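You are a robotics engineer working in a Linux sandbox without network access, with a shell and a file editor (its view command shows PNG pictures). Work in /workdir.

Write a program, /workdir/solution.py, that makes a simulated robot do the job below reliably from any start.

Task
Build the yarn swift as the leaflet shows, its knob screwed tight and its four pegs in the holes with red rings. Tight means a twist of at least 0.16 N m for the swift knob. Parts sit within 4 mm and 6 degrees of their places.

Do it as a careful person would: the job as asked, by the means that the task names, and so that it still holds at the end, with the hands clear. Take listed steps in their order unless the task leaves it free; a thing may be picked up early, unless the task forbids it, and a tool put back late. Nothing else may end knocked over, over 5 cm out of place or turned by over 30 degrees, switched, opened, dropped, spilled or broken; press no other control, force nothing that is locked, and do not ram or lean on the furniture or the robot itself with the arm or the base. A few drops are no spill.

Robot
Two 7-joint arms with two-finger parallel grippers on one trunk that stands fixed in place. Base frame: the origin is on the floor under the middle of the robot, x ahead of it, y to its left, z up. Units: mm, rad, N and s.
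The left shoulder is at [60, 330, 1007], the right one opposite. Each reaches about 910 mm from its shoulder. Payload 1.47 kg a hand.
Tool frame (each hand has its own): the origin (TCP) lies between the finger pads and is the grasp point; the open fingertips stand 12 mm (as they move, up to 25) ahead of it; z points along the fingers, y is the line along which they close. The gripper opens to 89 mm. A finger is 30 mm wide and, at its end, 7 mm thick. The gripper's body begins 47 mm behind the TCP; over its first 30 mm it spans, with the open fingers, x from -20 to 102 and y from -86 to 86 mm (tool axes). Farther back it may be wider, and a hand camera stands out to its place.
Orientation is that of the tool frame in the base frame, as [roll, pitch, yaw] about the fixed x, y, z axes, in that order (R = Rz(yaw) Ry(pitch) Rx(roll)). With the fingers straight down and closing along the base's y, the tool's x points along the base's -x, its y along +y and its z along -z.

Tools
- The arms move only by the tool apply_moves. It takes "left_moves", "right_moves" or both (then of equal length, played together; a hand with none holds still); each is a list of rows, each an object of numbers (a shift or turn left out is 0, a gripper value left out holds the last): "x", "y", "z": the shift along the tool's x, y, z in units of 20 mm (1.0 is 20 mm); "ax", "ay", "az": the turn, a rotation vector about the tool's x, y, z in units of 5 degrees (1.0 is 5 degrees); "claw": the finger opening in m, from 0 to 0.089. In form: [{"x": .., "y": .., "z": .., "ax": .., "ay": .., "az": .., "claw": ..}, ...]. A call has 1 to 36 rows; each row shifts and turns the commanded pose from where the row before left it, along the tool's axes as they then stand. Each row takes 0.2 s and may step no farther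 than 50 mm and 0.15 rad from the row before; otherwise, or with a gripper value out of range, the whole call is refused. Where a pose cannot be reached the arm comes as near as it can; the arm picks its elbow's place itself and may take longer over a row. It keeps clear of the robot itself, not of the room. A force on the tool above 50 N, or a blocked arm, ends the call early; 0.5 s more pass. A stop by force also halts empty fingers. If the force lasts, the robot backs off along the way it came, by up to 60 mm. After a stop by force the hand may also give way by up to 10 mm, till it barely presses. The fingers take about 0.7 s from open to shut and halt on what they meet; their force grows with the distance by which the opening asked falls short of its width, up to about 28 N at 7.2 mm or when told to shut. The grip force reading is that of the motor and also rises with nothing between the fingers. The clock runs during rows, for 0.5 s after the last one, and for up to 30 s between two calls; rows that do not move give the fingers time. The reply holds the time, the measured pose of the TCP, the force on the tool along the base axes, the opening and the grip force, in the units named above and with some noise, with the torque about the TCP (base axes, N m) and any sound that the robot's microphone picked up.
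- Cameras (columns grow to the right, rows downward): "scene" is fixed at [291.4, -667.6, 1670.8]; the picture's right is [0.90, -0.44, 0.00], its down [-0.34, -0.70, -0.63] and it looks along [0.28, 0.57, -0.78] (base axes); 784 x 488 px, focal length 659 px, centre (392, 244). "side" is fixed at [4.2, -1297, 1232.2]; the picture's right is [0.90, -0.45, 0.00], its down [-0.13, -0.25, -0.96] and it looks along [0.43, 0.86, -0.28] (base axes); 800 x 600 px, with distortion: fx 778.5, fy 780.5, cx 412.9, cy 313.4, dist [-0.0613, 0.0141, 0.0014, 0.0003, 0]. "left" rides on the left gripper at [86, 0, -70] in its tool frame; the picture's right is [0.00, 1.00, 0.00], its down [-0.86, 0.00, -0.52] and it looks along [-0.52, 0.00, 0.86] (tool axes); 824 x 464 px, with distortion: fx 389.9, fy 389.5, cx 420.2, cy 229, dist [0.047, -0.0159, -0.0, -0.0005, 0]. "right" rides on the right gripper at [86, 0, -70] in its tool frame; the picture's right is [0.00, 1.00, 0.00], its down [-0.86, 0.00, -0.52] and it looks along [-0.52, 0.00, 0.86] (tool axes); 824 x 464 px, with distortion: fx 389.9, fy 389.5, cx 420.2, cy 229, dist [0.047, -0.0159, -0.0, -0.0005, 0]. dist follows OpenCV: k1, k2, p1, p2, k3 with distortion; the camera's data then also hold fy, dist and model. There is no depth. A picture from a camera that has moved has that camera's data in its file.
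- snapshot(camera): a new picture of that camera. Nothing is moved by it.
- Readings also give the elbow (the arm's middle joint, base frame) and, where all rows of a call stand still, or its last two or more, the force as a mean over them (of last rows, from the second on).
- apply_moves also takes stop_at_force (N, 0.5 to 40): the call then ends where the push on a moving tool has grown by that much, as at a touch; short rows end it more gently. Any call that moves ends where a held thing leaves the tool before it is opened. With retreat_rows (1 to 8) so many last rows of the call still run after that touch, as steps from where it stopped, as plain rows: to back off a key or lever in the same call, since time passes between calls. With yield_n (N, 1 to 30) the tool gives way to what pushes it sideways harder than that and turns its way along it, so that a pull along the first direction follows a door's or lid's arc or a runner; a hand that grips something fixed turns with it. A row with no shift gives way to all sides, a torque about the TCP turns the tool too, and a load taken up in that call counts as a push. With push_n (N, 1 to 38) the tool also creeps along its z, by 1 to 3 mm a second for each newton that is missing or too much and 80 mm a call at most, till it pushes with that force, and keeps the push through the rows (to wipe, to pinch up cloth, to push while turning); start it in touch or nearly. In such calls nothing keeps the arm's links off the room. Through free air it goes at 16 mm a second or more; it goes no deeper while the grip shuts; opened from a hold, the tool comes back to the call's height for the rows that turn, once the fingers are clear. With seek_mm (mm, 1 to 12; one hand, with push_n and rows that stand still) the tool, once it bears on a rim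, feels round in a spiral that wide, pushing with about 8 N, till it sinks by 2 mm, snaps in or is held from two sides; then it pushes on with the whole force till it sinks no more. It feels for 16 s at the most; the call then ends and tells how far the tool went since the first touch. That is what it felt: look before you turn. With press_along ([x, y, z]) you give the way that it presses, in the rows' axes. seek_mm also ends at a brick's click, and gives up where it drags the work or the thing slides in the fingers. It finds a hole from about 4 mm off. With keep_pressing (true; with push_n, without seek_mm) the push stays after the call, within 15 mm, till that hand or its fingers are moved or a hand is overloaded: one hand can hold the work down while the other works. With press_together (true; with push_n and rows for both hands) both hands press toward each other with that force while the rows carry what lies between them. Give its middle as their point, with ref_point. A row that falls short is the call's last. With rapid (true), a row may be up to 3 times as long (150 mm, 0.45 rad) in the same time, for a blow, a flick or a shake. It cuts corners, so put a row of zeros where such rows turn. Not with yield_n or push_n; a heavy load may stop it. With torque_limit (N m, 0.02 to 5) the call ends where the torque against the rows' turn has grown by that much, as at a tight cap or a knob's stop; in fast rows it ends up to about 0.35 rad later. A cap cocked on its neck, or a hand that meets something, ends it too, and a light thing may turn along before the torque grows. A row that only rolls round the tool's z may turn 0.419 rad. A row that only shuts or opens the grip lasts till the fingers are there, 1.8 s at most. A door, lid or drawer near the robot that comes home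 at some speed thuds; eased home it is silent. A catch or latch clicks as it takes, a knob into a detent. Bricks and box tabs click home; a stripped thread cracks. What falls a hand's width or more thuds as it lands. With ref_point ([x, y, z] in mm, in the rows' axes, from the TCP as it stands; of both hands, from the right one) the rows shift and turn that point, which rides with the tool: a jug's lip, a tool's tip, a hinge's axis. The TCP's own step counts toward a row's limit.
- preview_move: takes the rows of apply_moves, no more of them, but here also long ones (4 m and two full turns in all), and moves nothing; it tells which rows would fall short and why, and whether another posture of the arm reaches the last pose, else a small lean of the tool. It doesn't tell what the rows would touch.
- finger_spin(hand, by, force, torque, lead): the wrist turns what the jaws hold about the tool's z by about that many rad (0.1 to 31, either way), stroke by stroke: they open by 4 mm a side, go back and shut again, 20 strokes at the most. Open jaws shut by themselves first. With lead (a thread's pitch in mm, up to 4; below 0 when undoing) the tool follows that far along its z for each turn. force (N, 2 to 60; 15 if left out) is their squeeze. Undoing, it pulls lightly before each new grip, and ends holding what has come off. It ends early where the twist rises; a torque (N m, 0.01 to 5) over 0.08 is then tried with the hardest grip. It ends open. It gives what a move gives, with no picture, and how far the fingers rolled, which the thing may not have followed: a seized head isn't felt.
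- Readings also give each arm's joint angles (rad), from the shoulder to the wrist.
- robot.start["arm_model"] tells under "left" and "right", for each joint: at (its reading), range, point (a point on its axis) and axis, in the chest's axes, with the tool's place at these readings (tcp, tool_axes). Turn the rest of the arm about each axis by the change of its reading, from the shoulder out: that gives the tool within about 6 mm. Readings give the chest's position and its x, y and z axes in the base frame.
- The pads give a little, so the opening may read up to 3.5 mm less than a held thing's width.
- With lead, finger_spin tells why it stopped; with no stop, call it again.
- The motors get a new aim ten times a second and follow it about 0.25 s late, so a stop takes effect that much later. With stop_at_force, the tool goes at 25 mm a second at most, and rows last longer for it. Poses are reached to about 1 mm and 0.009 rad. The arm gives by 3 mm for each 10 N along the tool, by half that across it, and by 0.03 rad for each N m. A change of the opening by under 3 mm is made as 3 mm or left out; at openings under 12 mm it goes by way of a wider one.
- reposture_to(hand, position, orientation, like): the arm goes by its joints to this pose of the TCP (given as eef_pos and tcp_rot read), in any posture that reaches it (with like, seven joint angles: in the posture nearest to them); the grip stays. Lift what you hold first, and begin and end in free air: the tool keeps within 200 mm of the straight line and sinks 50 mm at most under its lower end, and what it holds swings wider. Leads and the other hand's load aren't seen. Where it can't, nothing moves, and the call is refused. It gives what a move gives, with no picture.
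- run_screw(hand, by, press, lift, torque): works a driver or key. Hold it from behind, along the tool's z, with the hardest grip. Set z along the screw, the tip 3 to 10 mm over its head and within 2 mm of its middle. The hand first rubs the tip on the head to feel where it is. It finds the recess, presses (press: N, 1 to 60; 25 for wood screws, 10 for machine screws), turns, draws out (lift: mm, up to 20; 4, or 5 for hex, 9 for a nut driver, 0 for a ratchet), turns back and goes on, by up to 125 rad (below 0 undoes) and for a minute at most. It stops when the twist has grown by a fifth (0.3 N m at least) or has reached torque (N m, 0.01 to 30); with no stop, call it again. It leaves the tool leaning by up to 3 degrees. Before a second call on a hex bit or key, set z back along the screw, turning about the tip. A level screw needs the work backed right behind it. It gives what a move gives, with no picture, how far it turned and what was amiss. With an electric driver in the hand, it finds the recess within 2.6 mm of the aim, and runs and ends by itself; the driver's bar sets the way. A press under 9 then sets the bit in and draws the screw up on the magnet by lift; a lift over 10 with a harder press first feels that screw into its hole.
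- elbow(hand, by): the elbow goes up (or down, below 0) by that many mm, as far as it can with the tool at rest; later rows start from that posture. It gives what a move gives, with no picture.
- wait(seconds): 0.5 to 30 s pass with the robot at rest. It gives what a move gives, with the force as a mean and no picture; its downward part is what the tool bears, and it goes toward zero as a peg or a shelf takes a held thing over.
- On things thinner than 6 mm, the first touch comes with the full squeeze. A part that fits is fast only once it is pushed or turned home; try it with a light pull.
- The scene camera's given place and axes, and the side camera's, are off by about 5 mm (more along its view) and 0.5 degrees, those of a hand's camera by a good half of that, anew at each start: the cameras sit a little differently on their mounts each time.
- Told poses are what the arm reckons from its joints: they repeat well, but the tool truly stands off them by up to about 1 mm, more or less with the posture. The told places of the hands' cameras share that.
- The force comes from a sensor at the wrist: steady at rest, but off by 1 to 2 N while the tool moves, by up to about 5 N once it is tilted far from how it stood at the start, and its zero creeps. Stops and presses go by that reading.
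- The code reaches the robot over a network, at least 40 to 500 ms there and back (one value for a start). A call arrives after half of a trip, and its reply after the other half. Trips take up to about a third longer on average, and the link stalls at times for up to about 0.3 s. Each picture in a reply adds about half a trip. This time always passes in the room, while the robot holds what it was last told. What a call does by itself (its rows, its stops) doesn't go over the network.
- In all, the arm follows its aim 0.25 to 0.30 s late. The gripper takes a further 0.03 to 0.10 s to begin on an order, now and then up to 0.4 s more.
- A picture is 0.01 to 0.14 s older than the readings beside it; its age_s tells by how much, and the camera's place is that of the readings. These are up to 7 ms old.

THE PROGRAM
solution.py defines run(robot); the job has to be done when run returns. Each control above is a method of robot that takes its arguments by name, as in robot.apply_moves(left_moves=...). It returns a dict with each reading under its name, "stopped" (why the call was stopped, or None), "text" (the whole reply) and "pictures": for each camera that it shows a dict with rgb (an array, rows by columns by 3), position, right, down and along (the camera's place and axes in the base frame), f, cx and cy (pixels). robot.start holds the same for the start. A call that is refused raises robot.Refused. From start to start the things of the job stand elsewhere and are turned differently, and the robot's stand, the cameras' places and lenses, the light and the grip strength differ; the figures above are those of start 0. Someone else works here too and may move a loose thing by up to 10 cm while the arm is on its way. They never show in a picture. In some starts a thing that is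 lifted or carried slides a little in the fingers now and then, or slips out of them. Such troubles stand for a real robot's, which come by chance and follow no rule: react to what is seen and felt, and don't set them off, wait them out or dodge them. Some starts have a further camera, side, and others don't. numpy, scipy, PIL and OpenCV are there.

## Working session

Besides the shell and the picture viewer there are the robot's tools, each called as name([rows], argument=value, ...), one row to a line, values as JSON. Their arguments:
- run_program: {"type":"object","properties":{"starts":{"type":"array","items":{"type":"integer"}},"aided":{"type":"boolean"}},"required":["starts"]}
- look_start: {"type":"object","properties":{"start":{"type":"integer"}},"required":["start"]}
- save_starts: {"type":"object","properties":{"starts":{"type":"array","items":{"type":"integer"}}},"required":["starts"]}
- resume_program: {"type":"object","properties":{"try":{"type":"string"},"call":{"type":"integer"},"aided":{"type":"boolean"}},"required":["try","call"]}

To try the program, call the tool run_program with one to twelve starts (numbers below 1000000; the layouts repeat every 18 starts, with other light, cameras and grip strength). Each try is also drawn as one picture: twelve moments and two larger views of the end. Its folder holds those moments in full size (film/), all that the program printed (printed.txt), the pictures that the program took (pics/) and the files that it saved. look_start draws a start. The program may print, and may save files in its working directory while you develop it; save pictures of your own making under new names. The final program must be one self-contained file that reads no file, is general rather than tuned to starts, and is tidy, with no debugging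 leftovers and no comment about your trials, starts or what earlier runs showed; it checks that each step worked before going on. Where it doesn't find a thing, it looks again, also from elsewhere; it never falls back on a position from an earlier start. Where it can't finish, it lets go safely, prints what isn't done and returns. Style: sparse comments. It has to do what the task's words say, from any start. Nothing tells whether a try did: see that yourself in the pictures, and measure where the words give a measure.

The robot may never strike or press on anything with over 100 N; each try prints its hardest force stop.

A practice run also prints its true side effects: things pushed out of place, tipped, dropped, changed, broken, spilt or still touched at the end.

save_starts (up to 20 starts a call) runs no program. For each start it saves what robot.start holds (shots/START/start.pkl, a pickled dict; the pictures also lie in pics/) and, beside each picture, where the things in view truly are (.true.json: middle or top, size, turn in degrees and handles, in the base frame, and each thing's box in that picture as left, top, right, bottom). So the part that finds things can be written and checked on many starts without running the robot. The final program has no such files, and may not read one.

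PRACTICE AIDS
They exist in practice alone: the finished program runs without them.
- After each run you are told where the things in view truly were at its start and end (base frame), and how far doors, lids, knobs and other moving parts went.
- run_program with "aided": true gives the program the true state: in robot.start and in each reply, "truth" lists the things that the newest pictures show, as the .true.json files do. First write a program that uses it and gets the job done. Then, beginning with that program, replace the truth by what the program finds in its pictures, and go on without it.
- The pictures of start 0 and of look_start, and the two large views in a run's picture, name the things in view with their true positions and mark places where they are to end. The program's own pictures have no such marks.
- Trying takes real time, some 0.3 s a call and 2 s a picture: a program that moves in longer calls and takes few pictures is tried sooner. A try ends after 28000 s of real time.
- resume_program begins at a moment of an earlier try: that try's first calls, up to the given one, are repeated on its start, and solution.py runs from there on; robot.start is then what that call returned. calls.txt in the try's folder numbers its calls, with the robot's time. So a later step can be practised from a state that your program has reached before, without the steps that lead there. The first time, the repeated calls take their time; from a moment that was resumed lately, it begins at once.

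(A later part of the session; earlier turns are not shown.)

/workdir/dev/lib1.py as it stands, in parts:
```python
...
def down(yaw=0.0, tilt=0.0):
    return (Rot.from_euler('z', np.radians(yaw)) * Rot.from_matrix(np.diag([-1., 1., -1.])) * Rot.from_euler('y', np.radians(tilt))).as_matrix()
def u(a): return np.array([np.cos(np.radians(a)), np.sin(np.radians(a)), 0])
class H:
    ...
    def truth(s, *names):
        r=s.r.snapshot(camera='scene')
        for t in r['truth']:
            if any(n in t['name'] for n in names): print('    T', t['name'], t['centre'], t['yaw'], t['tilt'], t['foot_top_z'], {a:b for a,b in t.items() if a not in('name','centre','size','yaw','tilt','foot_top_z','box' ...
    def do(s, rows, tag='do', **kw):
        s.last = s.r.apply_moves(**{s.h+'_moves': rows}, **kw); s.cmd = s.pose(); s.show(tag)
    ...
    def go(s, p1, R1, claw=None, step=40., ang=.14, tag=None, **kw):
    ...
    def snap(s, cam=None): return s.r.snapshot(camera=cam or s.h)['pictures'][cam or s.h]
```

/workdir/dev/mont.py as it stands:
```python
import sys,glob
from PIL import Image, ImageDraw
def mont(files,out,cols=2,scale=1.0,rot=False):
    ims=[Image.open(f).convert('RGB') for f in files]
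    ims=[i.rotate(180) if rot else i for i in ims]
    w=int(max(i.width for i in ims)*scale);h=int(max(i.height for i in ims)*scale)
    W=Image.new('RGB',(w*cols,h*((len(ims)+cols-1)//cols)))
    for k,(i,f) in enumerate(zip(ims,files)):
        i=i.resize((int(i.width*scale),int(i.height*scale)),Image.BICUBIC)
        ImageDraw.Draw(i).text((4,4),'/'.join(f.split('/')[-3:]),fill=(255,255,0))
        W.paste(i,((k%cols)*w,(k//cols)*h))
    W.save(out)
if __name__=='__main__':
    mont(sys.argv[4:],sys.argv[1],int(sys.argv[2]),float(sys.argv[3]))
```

resume_program(try="009_start0", call=66, aided=true)

```text
start 0: the program ran to its end; ended at 324 s after 24 calls; force stops 0; side effects: none; picture: runs/010_start0/film.png
truly, at the start (base frame, mm): swift base middle [671.0, -42.0, 758.0], turned -115.0 degrees; bearing ring middle [459.0, -164.0, 728.0], turned 111.0 degrees; lower swift arm middle [602.0, 215.0, 730.0], turned -2.0 degrees; upper swift arm middle [631.0, -356.0, 730.0], turned -7.0 degrees; swift peg middle [649.0, 114.0, 783.0], turned -73.0 degrees; swift peg middle [711.0, 133.0, 783.0], turned -73.0 degrees; swift peg middle [642.0, -233.0, 783.0], turned -72.0 degrees; swift peg middle [703.0, -213.0, 783.0], turned -72.0 degrees; swift knob middle [539.0, -22.0, 729.0], turned 76.0 degrees; large counterweight middle [465.0, -680.0, 726.0], turned -90.0 degrees; braiding stand top middle [530.0, -505.0, 743.0], turned -90.0 degrees; peg block middle [680.0, 123.0, 732.0], turned -73.0 degrees; rest block middle [530.0, -505.0, 727.0], turned -90.0 degrees; braiding stand leg middle [680.0, -539.0, 821.0], turned -90.0 degrees; braiding stand leg middle [680.0, -471.0, 821.0], turned -90.0 degrees; braiding stand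 base middle [630.0, -725.0, 747.0], turned -90.0 degrees
truly, at the end (base frame, mm): swift base middle [670.0, -43.0, 758.0], turned -151.0 degrees; bearing ring middle [670.0, -43.0, 758.0], turned 127.0 degrees; lower swift arm middle [671.0, -43.0, 776.0], turned -71.0 degrees; upper swift arm middle [671.0, -43.0, 776.0], turned 19.0 degrees; swift peg middle [649.0, 114.0, 783.0], turned -73.0 degrees; swift peg middle [711.0, 133.0, 783.0], turned -73.0 degrees; swift peg middle [642.0, -233.0, 783.0], turned -72.0 degrees; swift peg middle [703.0, -213.0, 783.0], turned -72.0 degrees; swift knob middle [670.0, -43.0, 796.0], turned 71.0 degrees; peg block middle [680.0, 123.0, 732.0], turned -73.0 degrees; peg block middle [672.0, -223.0, 732.0], turned -72.0 degrees; leaflet middle [942.0, -115.0, 853.0], turned -97.0 degrees; braiding stand leg middle [680.0, -471.0, 821.0], turned -90.0 degrees; braiding stand leg middle [740.0, -471.0, 821.0], turned -90.0 degrees
 0 [766.0, 786.0] {}
    T swift knob [670.0, -43.0, 796.0] 106.0 0 [787.0, 805.0] {}
turn right t 303.8 [669.7, -42.3, 813.8] [-3.141, 0.0, 0.045] F [-1.4, 1.6, 0.1] T [-0.08, 0.12, 0.36] op 31.1 27.5 q7 0.428
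turn right t 305.2 [669.9, -42.7, 814.0] [-3.141, 0.0, 0.014] F [0.2, 0.8, 0.4] T [-0.01, 0.1, 0.38] op 30.7 28.0 q7 0.457
turn right t 306.6 [669.9, -42.8, 814.0] [-3.142, 0.0, -0.021] F [0.4, -0.4, 0.2] T [0.02, 0.08, 0.49] op 30.7 28.2 q7 0.489
    T swift base [670.0, -43.0, 758.0] -118.0 0 [720.0, 796.0] {}
    T upper swift arm [671.0, -43.0, 776.0] 47.0 0 [766.0, 786.0] {}
    T swift knob [670.0, -43.0, 796.0] 103.0 0 [787.0, 805.0] {}
turn right t 308.4 [669.8, -42.7, 814.0] [3.142, 0.0, -0.058] F [0.3, -0.5, 0.5] T [0.03, 0.04, 0.47] op 30.7 28.1 q7 0.522
turn right t 309.8 [669.8, -42.5, 814.0] [3.14, 0.0, -0.093] F [0.4, -0.3, 0.3] T [0.04, 0.06, 0.49] op 30.7 28.3 q7 0.555
turn right t 311.2 [669.7, -42.5, 814.0] [3.14, 0.002, -0.124] F [0.2, -0.2, 0.3] T [0.0, 0.05, 0.5] op 30.7 28.1 q7 0.585
    T swift base [670.0, -43.0, 758.0] -123.0 0 [720.0, 796.0] {}
    T upper swift arm [671.0, -43.0, 776.0] 43.0 0 [766.0, 786.0] {}
    T swift knob [670.0, -43.0, 796.0] 99.0 0 [787.0, 805.0] {}
turn right t 313.0 [669.6, -42.4, 814.0] [3.14, 0.002, -0.159] F [0.7, 0.1, 0.2] T [0.0, 0.15, 0.49] op 30.7 28.1 q7 0.616
turn right t 314.4 [670.1, -42.4, 814.0] [-3.141, 0.002, -0.197] F [2.3, 2.1, 0.5] T [-0.06, 0.04, 0.36] op 30.7 27.6 q7 0.649
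turn right t 315.8 [669.9, -43.0, 814.0] [3.14, 0.003, -0.229] F [0.3, -0.3, 0.5] T [0.06, 0.1, 0.48] op 30.7 27.7 q7 0.677
    T swift base [670.0, -44.0, 758.0] -128.0 0 [720.0, 796.0] {}
    T upper swift arm [671.0, -44.0, 776.0] 39.0 0 [766.0, 786.0] {}
    T swift knob [670.0, -44.0, 796.0] 93.0 0 [787.0, 805.0] {}
turn right t 317.6 [669.6, -43.1, 814.0] [3.141, 0.0, -0.265] F [-0.3, -0.5, 0.3] T [0.01, 0.03, 0.48] op 30.7 28.1 q7 0.712
turn right t 319.0 [669.6, -43.0, 814.0] [-3.142, 0.0, -0.3] F [0.4, 0.0, 0.1] T [-0.01, 0.09, 0.46] op 30.7 28.4 q7 0.745
turn right t 322.0 [669.6, -42.7, 813.9] [3.14, -0.002, -0.651] F [0.5, -0.2, 0.3] T [-0.05, 0.07, 0.5] op 31.1 27.9 q7 1.07
open right t 323.2 [669.7, -43.0, 813.8] [3.14, -0.002, -0.663] F [0.0, 0.0, -0.1] T [-0.01, 0.03, -0.01] op 50.0 0.1 q7 1.082
    T swift base [670.0, -43.0, 758.0] -151.0 0 [720.0, 796.0] {}
    T upper swift arm [671.0, -43.0, 776.0] 19.0 0 [766.0, 786.0] {}
    T swift knob [670.0, -43.0, 796.0] 71.0 0 [787.0, 805.0] {}
```

```bash
cd /workdir; d=$(ls -d runs/* | tail -1); cat $d/printed.txt | cut -c1-200 | head -50
```

```text
grip right t 297.8 [669.3, -42.3, 813.8] [3.139, -0.002, 0.175] F [0.4, 1.3, 0.1] T [0.07, 0.1, -0.02] op 31.1 28.0 q7 0.311
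turn right t 299.1 [669.4, -42.3, 813.8] [3.14, 0.0, 0.147] F [-2.0, 0.2, 1.0] T [0.05, 0.11, 0.27] op 31.1 27.5 q7 0.335
turn right t 300.5 [669.4, -42.3, 813.8] [3.14, 0.002, 0.115] F [-2.9, 0.5, 1.1] T [-0.03, 0.0, 0.27] op 31.1 28.4 q7 0.365
turn right t 301.9 [669.5, -42.3, 813.8] [3.138, 0.002, 0.077] F [-2.5, 0.9, 0.4] T [-0.08, 0.08, 0.26] op 31.1 28.0 q7 0.401
    T swift base [670.0, -43.0, 758.0] -115.0 0 [720.0, 796.0] {}
    T upper swift arm [670.0, -43.0, 776.0] 49.0 0 [766.0, 786.0] {}
    T swift knob [670.0, -43.0, 796.0] 106.0 0 [787.0, 805.0] {}
turn right t 303.8 [669.7, -42.3, 813.8] [-3.141, 0.0, 0.045] F [-1.4, 1.6, 0.1] T [-0.08, 0.12, 0.36] op 31.1 27.5 q7 0.428
turn right t 305.2 [669.9, -42.7, 814.0] [-3.141, 0.0, 0.014] F [0.2, 0.8, 0.4] T [-0.01, 0.1, 0.38] op 30.7 28.0 q7 0.457
turn right t 306.6 [669.9, -42.8, 814.0] [-3.142, 0.0, -0.021] F [0.4, -0.4, 0.2] T [0.02, 0.08, 0.49] op 30.7 28.2 q7 0.489
    T swift base [670.0, -43.0, 758.0] -118.0 0 [720.0, 796.0] {}
    T upper swift arm [671.0, -43.0, 776.0] 47.0 0 [766.0, 786.0] {}
    T swift knob [670.0, -43.0, 796.0] 103.0 0 [787.0, 805.0] {}
turn right t 308.4 [669.8, -42.7, 814.0] [3.142, 0.0, -0.058] F [0.3, -0.5, 0.5] T [0.03, 0.04, 0.47] op 30.7 28.1 q7 0.522
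turn right t 309.8 [669.8, -42.5, 814.0] [3.14, 0.0, -0.093] F [0.4, -0.3, 0.3] T [0.04, 0.06, 0.49] op 30.7 28.3 q7 0.555
turn right t 311.2 [669.7, -42.5, 814.0] [3.14, 0.002, -0.124] F [0.2, -0.2, 0.3] T [0.0, 0.05, 0.5] op 30.7 28.1 q7 0.585
    T swift base [670.0, -43.0, 758.0] -123.0 0 [720.0, 796.0] {}
    T upper swift arm [671.0, -43.0, 776.0] 43.0 0 [766.0, 786.0] {}
    T swift knob [670.0, -43.0, 796.0] 99.0 0 [787.0, 805.0] {}
turn right t 313.0 [669.6, -42.4, 814.0] [3.14, 0.002, -0.159] F [0.7, 0.1, 0.2] T [0.0, 0.15, 0.49] op 30.7 28.1 q7 0.616
turn right t 314.4 [670.1, -42.4, 814.0] [-3.141, 0.002, -0.197] F [2.3, 2.1, 0.5] T [-0.06, 0.04, 0.36] op 30.7 27.6 q7 0.649
turn right t 315.8 [669.9, -43.0, 814.0] [3.14, 0.003, -0.229] F [0.3, -0.3, 0.5] T [0.06, 0.1, 0.48] op 30.7 27.7 q7 0.677
    T swift base [670.0, -44.0, 758.0] -128.0 0 [720.0, 796.0] {}
    T upper swift arm [671.0, -44.0, 776.0] 39.0 0 [766.0, 786.0] {}
    T swift knob [670.0, -44.0, 796.0] 93.0 0 [787.0, 805.0] {}
turn right t 317.6 [669.6, -43.1, 814.0] [3.141, 0.0, -0.265] F [-0.3, -0.5, 0.3] T [0.01, 0.03, 0.48] op 30.7 28.1 q7 0.712
turn right t 319.0 [669.6, -43.0, 814.0] [-3.142, 0.0, -0.3] F [0.4, 0.0, 0.1] T [-0.01, 0.09, 0.46] op 30.7 28.4 q7 0.745
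turn right t 322.0 [669.6, -42.7, 813.9] [3.14, -0.002, -0.651] F [0.5, -0.2, 0.3] T [-0.05, 0.07, 0.5] op 31.1 27.9 q7 1.07
open right t 323.2 [669.7, -43.0, 813.8] [3.14, -0.002, -0.663] F [0.0, 0.0, -0.1] T [-0.01, 0.03, -0.01] op 50.0 0.1 q7 1.082
    T swift base [670.0, -43.0, 758.0] -151.0 0 [720.0, 796.0] {}
    T upper swift arm [671.0, -43.0, 776.0] 19.0 0 [766.0, 786.0] {}
    T swift knob [670.0, -43.0, 796.0] 71.0 0 [787.0, 805.0] {}
```

```bash
cd /workdir; cat dev/lib1.py > solution.py; cat >> solution.py <<'E'
def run(robot):
    L,R=H(robot,'left'),H(robot,'right')
    B=np.array([670,-43,0.]); Z=np.array([0,0,1.])
    R.go(B+Z*900,down(97))
    def peg(A,P,y0,ang,y1,tilt):
        P=np.array(P+[0.]); Q=B+116*u(ang)
        A.go(P+Z*940,down(y0,tilt),claw=40); A.snap()
        A.go(P+Z*806,down(y0,tilt),step=25); A.snap()
        A.do([{'claw':0}],'grip'); A.snap()
        A.go(P+Z*812,down(y0,tilt),step=3,tag='pull')
        A.go(P+Z*940,down(y0,tilt),tag='lift'); A.snap()
        A.go(Q+Z*960,down(y1,tilt)); A.go(Q+Z*900,down(y1,tilt)); A.snap(); A.truth('peg','arm')
        A.go(Q+Z*868,down(y1,tilt))
        A.go(Q+Z*844,down(y1,tilt),step=2,stop_at_force=3,tag='peg down')
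        if A.cmd[0][2]>858:
            ax=(down(y1,tilt).T@-Z).tolist()
            A.do([{'x':0}]*3,'seek',push_n=5,seek_mm=4,press_along=ax)
        A.snap(); A.truth('swift peg','arm','swift base')
        for f in (5,10,15):
            A.go(A.cmd[0]-Z*8,A.cmd[1],step=1,stop_at_force=f,tag='push %d'%f)
        A.truth('swift peg','arm','swift base')
        A.do([{'claw':0.04}],'open')
        A.go(Q+Z*960,down(y1,tilt)); A.snap(); A.truth('swift peg','arm','swift base')
    R.go(B+Z*950-[80,100,0],down(150))
    peg(R,[642,-233],190,229,190,0)
    peg(R,[703,-213],190,319,197,20)
E
```

```text
(no output)
```

resume_program(try="009_start0", call=66, aided=true)

```text
start 0: the program ran to its end; ended at 358 s after 52 calls; force stops 0; side effects: none; picture: runs/011_start0/film.png
truly, at the start (base frame, mm): swift base middle [671.0, -42.0, 758.0], turned -115.0 degrees; bearing ring middle [459.0, -164.0, 728.0], turned 111.0 degrees; lower swift arm middle [602.0, 215.0, 730.0], turned -2.0 degrees; upper swift arm middle [631.0, -356.0, 730.0], turned -7.0 degrees; swift peg middle [649.0, 114.0, 783.0], turned -73.0 degrees; swift peg middle [711.0, 133.0, 783.0], turned -73.0 degrees; swift peg middle [642.0, -233.0, 783.0], turned -72.0 degrees; swift peg middle [703.0, -213.0, 783.0], turned -72.0 degrees; swift knob middle [539.0, -22.0, 729.0], turned 76.0 degrees; large counterweight middle [465.0, -680.0, 726.0], turned -90.0 degrees; braiding stand top middle [530.0, -505.0, 743.0], turned -90.0 degrees; peg block middle [680.0, 123.0, 732.0], turned -73.0 degrees; rest block middle [530.0, -505.0, 727.0], turned -90.0 degrees; braiding stand leg middle [680.0, -539.0, 821.0], turned -90.0 degrees; braiding stand leg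 middle [680.0, -471.0, 821.0], turned -90.0 degrees; braiding stand base middle [630.0, -725.0, 747.0], turned -90.0 degrees
truly, at the end (base frame, mm): swift base middle [670.0, -43.0, 758.0], turned -115.0 degrees; bearing ring middle [670.0, -43.0, 758.0], turned 164.0 degrees; lower swift arm middle [670.0, -43.0, 776.0], turned -40.0 degrees; upper swift arm middle [670.0, -43.0, 776.0], turned 51.0 degrees; swift peg middle [649.0, 114.0, 783.0], turned -73.0 degrees; swift peg middle [711.0, 133.0, 783.0], turned -73.0 degrees; swift peg middle [596.0, -134.0, 825.0], turned -73.0 degrees; swift peg middle [755.0, -32.0, 729.0], turned 163.0 degrees; swift knob middle [670.0, -43.0, 796.0], turned 111.0 degrees; leaflet middle [942.0, -115.0, 853.0], turned -97.0 degrees; peg block middle [671.0, -223.0, 732.0], turned -72.0 degrees; peg block middle [680.0, 123.0, 732.0], turned -73.0 degrees; braiding stand leg middle [740.0, -471.0, 821.0], turned -90.0 degrees; braiding stand leg middle [680.0, -471.0, 821.0], turned -90.0 degrees; braiding stand leg middle [740.0, -539.0, 821.0], turned -90.0 degrees; leg block middle [710.0, -505.0, 733.0], turned -90.0 degrees
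peg down right t 343.8 [757.6, -118.5, 857.2] [3.14, -0.346, 0.295] F [-0.2, -0.2, 0.9] T [0.02, -0.04, 0.0] op 15.5 27.8 q7 0.016
    > stopped in row 9 (right hand): the force on the tool changed by as much as was asked; the commanded pose now lies on the row's line, as far along as the tool got
    T swift base [670.0, -43.0, 758.0] -115.0 0 [720.0, 796.0] {}
    T lower swift arm [670.0, -43.0, 777.0] -40.0 3 [759.0, 795.0] {}
    T upper swift arm [670.0, -43.0, 777.0] 50.0 3 [765.0, 789.0] {}
    T swift peg [649.0, 114.0, 783.0] -73.0 0 [730.0, 836.0] {}
    T swift peg [711.0, 133.0, 783.0] -73.0 0 [730.0, 836.0] {}
    T swift peg [597.0, -135.0, 825.0] -73.0 3 [771.0, 879.0] {}
    T swift peg [757.0, -120.0, 834.0] -65.0 0 [781.0, 887.0] {}
push 5 right t 347.1 [758.1, -118.0, 856.7] [3.142, -0.351, 0.295] F [-0.1, -0.1, 1.8] T [0.03, 0.01, 0.0] op 15.5 27.4 q7 0.016
    > stopped in row 8 (right hand): the force on the tool changed by as much as was asked; the commanded pose now lies on the row's line, as far along as the tool got
push 10 right t 349.5 [758.8, -118.0, 855.1] [-3.138, -0.354, 0.295] F [-0.7, 0.6, 8.2] T [0.05, 0.18, 0.0] op 15.5 28.3 q7 0.012
push 15 right t 351.9 [760.5, -117.0, 854.1] [-3.136, -0.356, 0.293] F [-1.7, 0.0, 14.7] T [0.06, 0.18, 0.01] op 15.5 27.5 q7 0.012
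    T swift base [670.0, -43.0, 758.0] -115.0 0 [720.0, 797.0] {}
    T lower swift arm [670.0, -43.0, 777.0] -38.0 5 [754.0, 800.0] {}
    T upper swift arm [670.0, -43.0, 777.0] 52.0 4 [766.0, 788.0] {}
    T swift peg [649.0, 114.0, 783.0] -73.0 0 [730.0, 836.0] {}
    T swift peg [711.0, 133.0, 783.0] -73.0 0 [730.0, 836.0] {}
    T swift peg [601.0, -138.0, 826.0] -72.0 4 [772.0, 880.0] {}
    T swift peg [760.0, -117.0, 831.0] -65.0 0 [778.0, 884.0] {}
open right t 355.8 [760.1, -117.0, 854.7] [-3.136, -0.346, 0.293] F [0.1, 0.0, 0.0] T [0.01, 0.03, -0.01] op 39.6 0.2 q7 0.012
short right t 357.4 [755.0, -121.0, 944.8] [3.14, -0.351, 0.297] F [-0.3, -0.2, 0.2] T [0.02, -0.02, 0.0] op 39.6 0.1 q7 0.01
    T swift base [670.0, -43.0, 758.0] -115.0 0 [720.0, 796.0] {}
    T lower swift arm [670.0, -43.0, 776.0] -40.0 0 [766.0, 786.0] {}
    T upper swift arm [670.0, -43.0, 776.0] 51.0 0 [766.0, 786.0] {}
    T swift peg [649.0, 114.0, 783.0] -73.0 0 [730.0, 836.0] {}
    T swift peg [711.0, 133.0, 783.0] -73.0 0 [730.0, 836.0] {}
    T swift peg [596.0, -134.0, 825.0] -73.0 0 [772.0, 878.0] {}
    T swift peg [755.0, -32.0, 729.0] 163.0 89 [715.0, 743.0] {}
```

```bash
cd /workdir; d=$(ls -d runs/* | tail -1); cat $d/printed.txt | cut -c1-200 | grep -v "stopped in row.*force on the tool changed" | grep -v -E "peg block|\[649.0, 114|\[711.0, 133" | head -90;  python3 dev/mont.py v/a.png 3 0.6 $(ls $d/pics/*.png | grep right | tail -n 14)
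```

```text
grip right t 302.1 [641.9, -233.4, 806.3] [-3.142, -0.002, 0.175] F [0.0, 0.1, 0.0] T [-0.03, 0.03, 0.0] op 15.5 28.2 q7 -0.03
pull right t 303.8 [641.8, -232.4, 811.7] [-3.142, -0.002, 0.175] F [0.4, 0.3, 0.0] T [-0.06, 0.08, -0.01] op 15.5 27.9 q7 -0.028
lift right t 305.3 [641.2, -232.6, 939.3] [-3.142, 0.0, 0.173] F [0.6, -0.1, -0.1] T [0.0, 0.12, 0.0] op 15.5 27.8 q7 -0.021
    T lower swift arm [670.0, -43.0, 776.0] -41.0 0 [766.0, 786.0] {}
    T upper swift arm [670.0, -43.0, 776.0] 49.0 0 [766.0, 786.0] {}
    T swift peg [594.0, -130.0, 877.0] -72.0 0 [824.0, 930.0] {}
    T swift peg [703.0, -213.0, 783.0] -72.0 0 [730.0, 836.0] {}
peg down right t 312.8 [593.8, -130.8, 856.2] [-3.142, 0.0, 0.175] F [0.0, -0.4, 1.7] T [-0.07, 0.11, 0.0] op 15.5 28.3 q7 0.19
    T swift base [670.0, -43.0, 758.0] -115.0 0 [720.0, 796.0] {}
    T lower swift arm [670.0, -43.0, 776.0] -41.0 0 [766.0, 786.0] {}
    T upper swift arm [670.0, -43.0, 777.0] 49.0 3 [759.0, 795.0] {}
    T swift peg [594.0, -131.0, 833.0] -72.0 0 [780.0, 886.0] {}
    T swift peg [703.0, -213.0, 783.0] -72.0 0 [730.0, 836.0] {}
push 5 right t 315.9 [593.7, -131.0, 855.9] [-3.142, 0.0, 0.175] F [-0.3, -0.7, 2.4] T [-0.06, 0.12, -0.01] op 15.5 28.1 q7 0.19
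push 10 right t 318.2 [594.0, -130.7, 847.4] [-3.142, 0.0, 0.173] F [-0.4, -0.6, 0.3] T [-0.09, 0.07, 0.0] op 15.5 28.1 q7 0.192
push 15 right t 320.6 [593.8, -130.8, 842.3] [3.138, 0.002, 0.173] F [-2.2, -3.0, 5.4] T [-0.15, 0.15, -0.01] op 15.5 27.8 q7 0.195
    T swift base [670.0, -43.0, 758.0] -115.0 0 [720.0, 796.0] {}
    T lower swift arm [670.0, -43.0, 776.0] -41.0 1 [766.0, 786.0] {}
    T upper swift arm [670.0, -43.0, 777.0] 49.0 3 [757.0, 797.0] {}
    T swift peg [594.0, -131.0, 819.0] -72.0 0 [766.0, 872.0] {}
    T swift peg [703.0, -213.0, 783.0] -72.0 0 [730.0, 836.0] {}
open right t 323.4 [593.7, -130.7, 843.3] [3.138, 0.002, 0.173] F [0.3, 0.3, 0.3] T [-0.06, 0.07, -0.01] op 39.6 0.1 q7 0.195
short right t 324.9 [593.8, -130.6, 955.8] [-3.14, -0.002, 0.173] F [0.1, -0.3, 0.2] T [0.03, 0.05, 0.0] op 39.6 0.2 q7 0.19
    T swift base [670.0, -43.0, 758.0] -115.0 0 [720.0, 796.0] {}
    T lower swift arm [670.0, -42.0, 776.0] -41.0 0 [766.0, 786.0] {}
    T upper swift arm [670.0, -42.0, 776.0] 50.0 0 [766.0, 786.0] {}
    T swift peg [595.0, -132.0, 825.0] -74.0 0 [772.0, 878.0] {}
    T swift peg [703.0, -213.0, 783.0] -72.0 0 [730.0, 836.0] {}
grip right t 332.0 [703.3, -212.3, 805.9] [-3.14, -0.351, 0.175] F [0.2, -0.4, 0.2] T [0.08, 0.05, 0.03] op 15.5 27.6 q7 -0.005
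pull right t 333.8 [702.7, -213.3, 811.6] [-3.138, -0.351, 0.175] F [0.1, 0.3, -0.3] T [0.0, 0.01, -0.01] op 15.5 28.1 q7 -0.007
lift right t 335.5 [702.9, -212.9, 940.2] [-3.142, -0.344, 0.174] F [0.0, 0.2, -0.1] T [-0.02, 0.02, -0.01] op 15.5 27.7 q7 0.002
    T lower swift arm [670.0, -42.0, 776.0] -41.0 0 [766.0, 786.0] {}
    T upper swift arm [670.0, -42.0, 776.0] 50.0 0 [766.0, 786.0] {}
    T swift peg [595.0, -132.0, 825.0] -74.0 0 [772.0, 878.0] {}
    T swift peg [757.0, -120.0, 877.0] -65.0 0 [823.0, 930.0] {}
peg down right t 343.8 [757.6, -118.5, 857.2] [3.14, -0.346, 0.295] F [-0.2, -0.2, 0.9] T [0.02, -0.04, 0.0] op 15.5 27.8 q7 0.016
    T swift base [670.0, -43.0, 758.0] -115.0 0 [720.0, 796.0] {}
    T lower swift arm [670.0, -43.0, 777.0] -40.0 3 [759.0, 795.0] {}
    T upper swift arm [670.0, -43.0, 777.0] 50.0 3 [765.0, 789.0] {}
    T swift peg [597.0, -135.0, 825.0] -73.0 3 [771.0, 879.0] {}
    T swift peg [757.0, -120.0, 834.0] -65.0 0 [781.0, 887.0] {}
push 5 right t 347.1 [758.1, -118.0, 856.7] [3.142, -0.351, 0.295] F [-0.1, -0.1, 1.8] T [0.03, 0.01, 0.0] op 15.5 27.4 q7 0.016
push 10 right t 349.5 [758.8, -118.0, 855.1] [-3.138, -0.354, 0.295] F [-0.7, 0.6, 8.2] T [0.05, 0.18, 0.0] op 15.5 28.3 q7 0.012
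push 15 right t 351.9 [760.5, -117.0, 854.1] [-3.136, -0.356, 0.293] F [-1.7, 0.0, 14.7] T [0.06, 0.18, 0.01] op 15.5 27.5 q7 0.012
    T swift base [670.0, -43.0, 758.0] -115.0 0 [720.0, 797.0] {}
    T lower swift arm [670.0, -43.0, 777.0] -38.0 5 [754.0, 800.0] {}
    T upper swift arm [670.0, -43.0, 777.0] 52.0 4 [766.0, 788.0] {}
    T swift peg [601.0, -138.0, 826.0] -72.0 4 [772.0, 880.0] {}
    T swift peg [760.0, -117.0, 831.0] -65.0 0 [778.0, 884.0] {}
open right t 355.8 [760.1, -117.0, 854.7] [-3.136, -0.346, 0.293] F [0.1, 0.0, 0.0] T [0.01, 0.03, -0.01] op 39.6 0.2 q7 0.012
short right t 357.4 [755.0, -121.0, 944.8] [3.14, -0.351, 0.297] F [-0.3, -0.2, 0.2] T [0.02, -0.02, 0.0] op 39.6 0.1 q7 0.01
    T swift base [670.0, -43.0, 758.0] -115.0 0 [720.0, 796.0] {}
    T lower swift arm [670.0, -43.0, 776.0] -40.0 0 [766.0, 786.0] {}
    T upper swift arm [670.0, -43.0, 776.0] 51.0 0 [766.0, 786.0] {}
    T swift peg [596.0, -134.0, 825.0] -73.0 0 [772.0, 878.0] {}
    T swift peg [755.0, -32.0, 729.0] 163.0 89 [715.0, 743.0] {}
```

View /workdir/v/a.png

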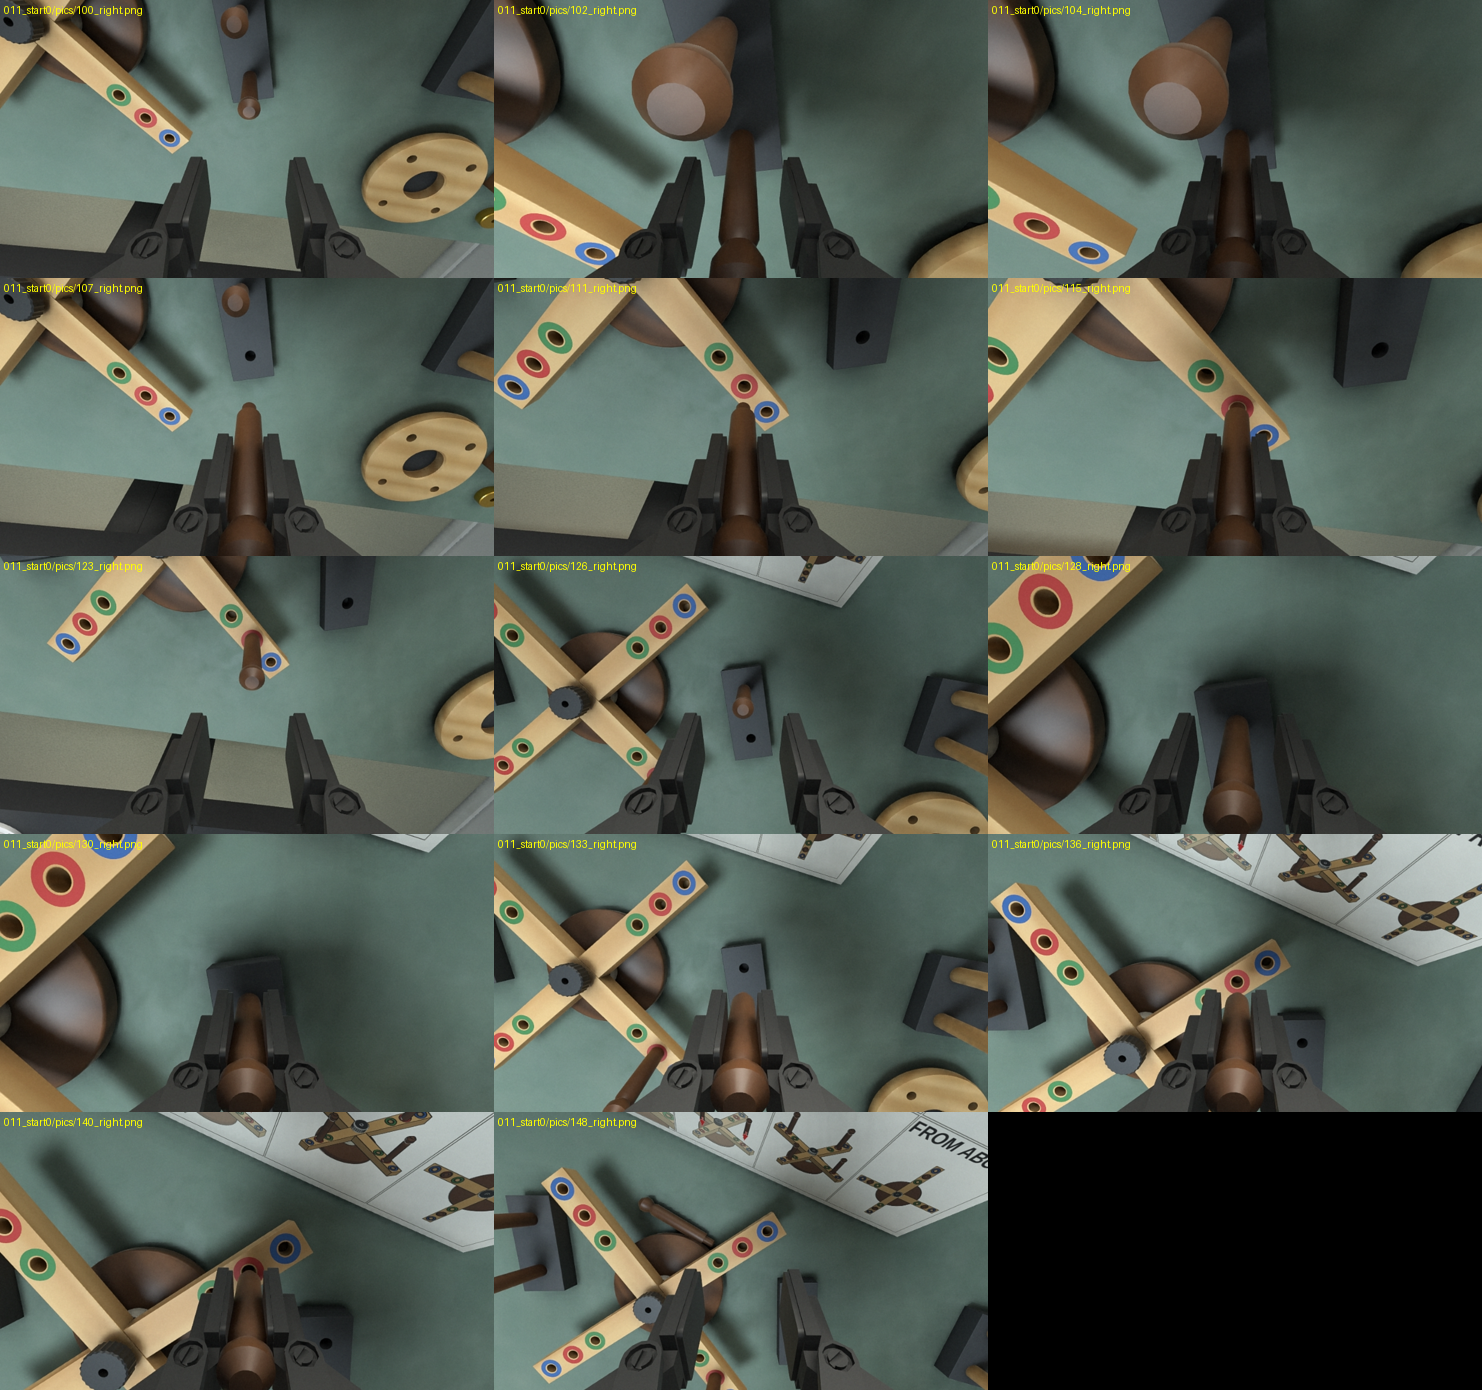

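```bash
cd /workdir; cat > dev/lib2.py <<'E'
import numpy as np, cv2, pickle
from scipy.spatial.transform import Rotation as Rot
np.set_printoptions(suppress=True, linewidth=200)
def facing(heading, tilt=0.0):
    return Rot.from_euler('z', heading, degrees=True).as_matrix() @ np.diag([1., -1., -1.]) @ Rot.from_euler('y', tilt, degrees=True).as_matrix()
def u(a): return np.array([np.cos(np.radians(a)), np.sin(np.radians(a)), 0])
LOG=[]
class H:
    def __init__(s, robot, h):
        s.r = robot; s.h = h; s.last = robot.start; s.cmd = s.pose()
        s.sg = 1 if h=='left' else -1
        p=s.cmd[0]; az=np.degrees(np.arctan2(p[1]-330*s.sg,p[0]-60))
        g=az+s.sg*np.degrees(s.last[h+'_joint angles'][6])
        hd=np.degrees(np.arctan2(s.cmd[1][1,0],s.cmd[1][0,0])); hd+=360*round((g-hd)/360)
        s.at=np.r_[p,hd,0.]
    def pose(s):
        return np.array(s.last[s.h+'_eef_pos'], float), Rot.from_euler('xyz', s.last[s.h+'_tcp_rot']).as_matrix()
    def go(s, *way, claw=None, step=45., **kw):
        rows=[]; p0,R0=s.cmd
        for w in way:
            w=np.array(w,float); d=w-s.at
            n=int(max(1,np.ceil(np.linalg.norm(d[:3])/step),np.ceil(np.hypot(d[3],d[4])/8)))
            for i in range(1,n+1):
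                q=s.at+d*i/n; R=facing(q[3],q[4])
                t=R0.T@(q[:3]-p0)/20; a=Rot.from_matrix(R0.T@R).as_rotvec(degrees=True)/5
                rows.append(dict(x=t[0],y=t[1],z=t[2],ax=a[0],ay=a[1],az=a[2])); p0,R0=q[:3],R
            s.at=w
        if claw is not None: rows[0]['claw']=claw/1000
        for i in range(0,len(rows),36):
            s.last=s.r.apply_moves(**{s.h+'_moves':rows[i:i+36]},**kw)
            if s.last['stopped']: print('STOP',s.last['stopped']); break
        s.cmd=(p0,R0)
        e=s.pose()[0]-p0
        if np.linalg.norm(e)>2:
            print('off',s.h,s.at,e,[l for l in s.last['text'].split('\n') if 'reach' in l or 'short' in l])
    def snap(s, tag=None, cam=None):
        cam=cam or s.h
        r=s.r.snapshot(camera=cam); LOG.append(dict(tag=tag,cam=cam,pic=r['pictures'][cam],r={k:v for k,v in r.items() if k not in('pictures','text')}))
        return r
E
cat dev/lib2.py > solution.py; cat >> solution.py <<'E'
def run(robot):
    L,R=H(robot,'left'),H(robot,'right')
    for A in (L,R):
        LOG.append(dict(tag='start',cam=A.h,pic=robot.start['pictures'][A.h],r={k:v for k,v in robot.start.items() if k not in('pictures','text')}))
    for A,y in ((L,330),(R,-430)):
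        A.go(np.r_[430,y,1040,A.at[3:]],[430,y,1040,0,0],[540,y-A.sg*60,1020,0,31]); A.snap('outer')
    T={}
    def note(r):
        for t in r['truth']: T[t['name']]=t
    for l in LOG: note(l['r'])
    for A,y,name in ((L,40,'lower swift arm'),(R,-150,'upper swift arm')):
        A.go([480,y,1020,0,20]); note(A.snap('inner'))
        A.go([660,y,1020,0,31]); note(A.snap('far'))
        c=np.array(T[name]['centre'])
        c[0]=min(c[0],600)
        for hd in (-100,0,100):
            az=np.degrees(np.arctan2(c[1]-330*A.sg,c[0]-60))
            A.go([c[0],c[1],950,hd+az,0]); A.snap('cal')
        A.go([400,A.sg*480,1040,0,0])
    pickle.dump(LOG,open('log.pkl','wb'))
E
```

```text
(no output)
```

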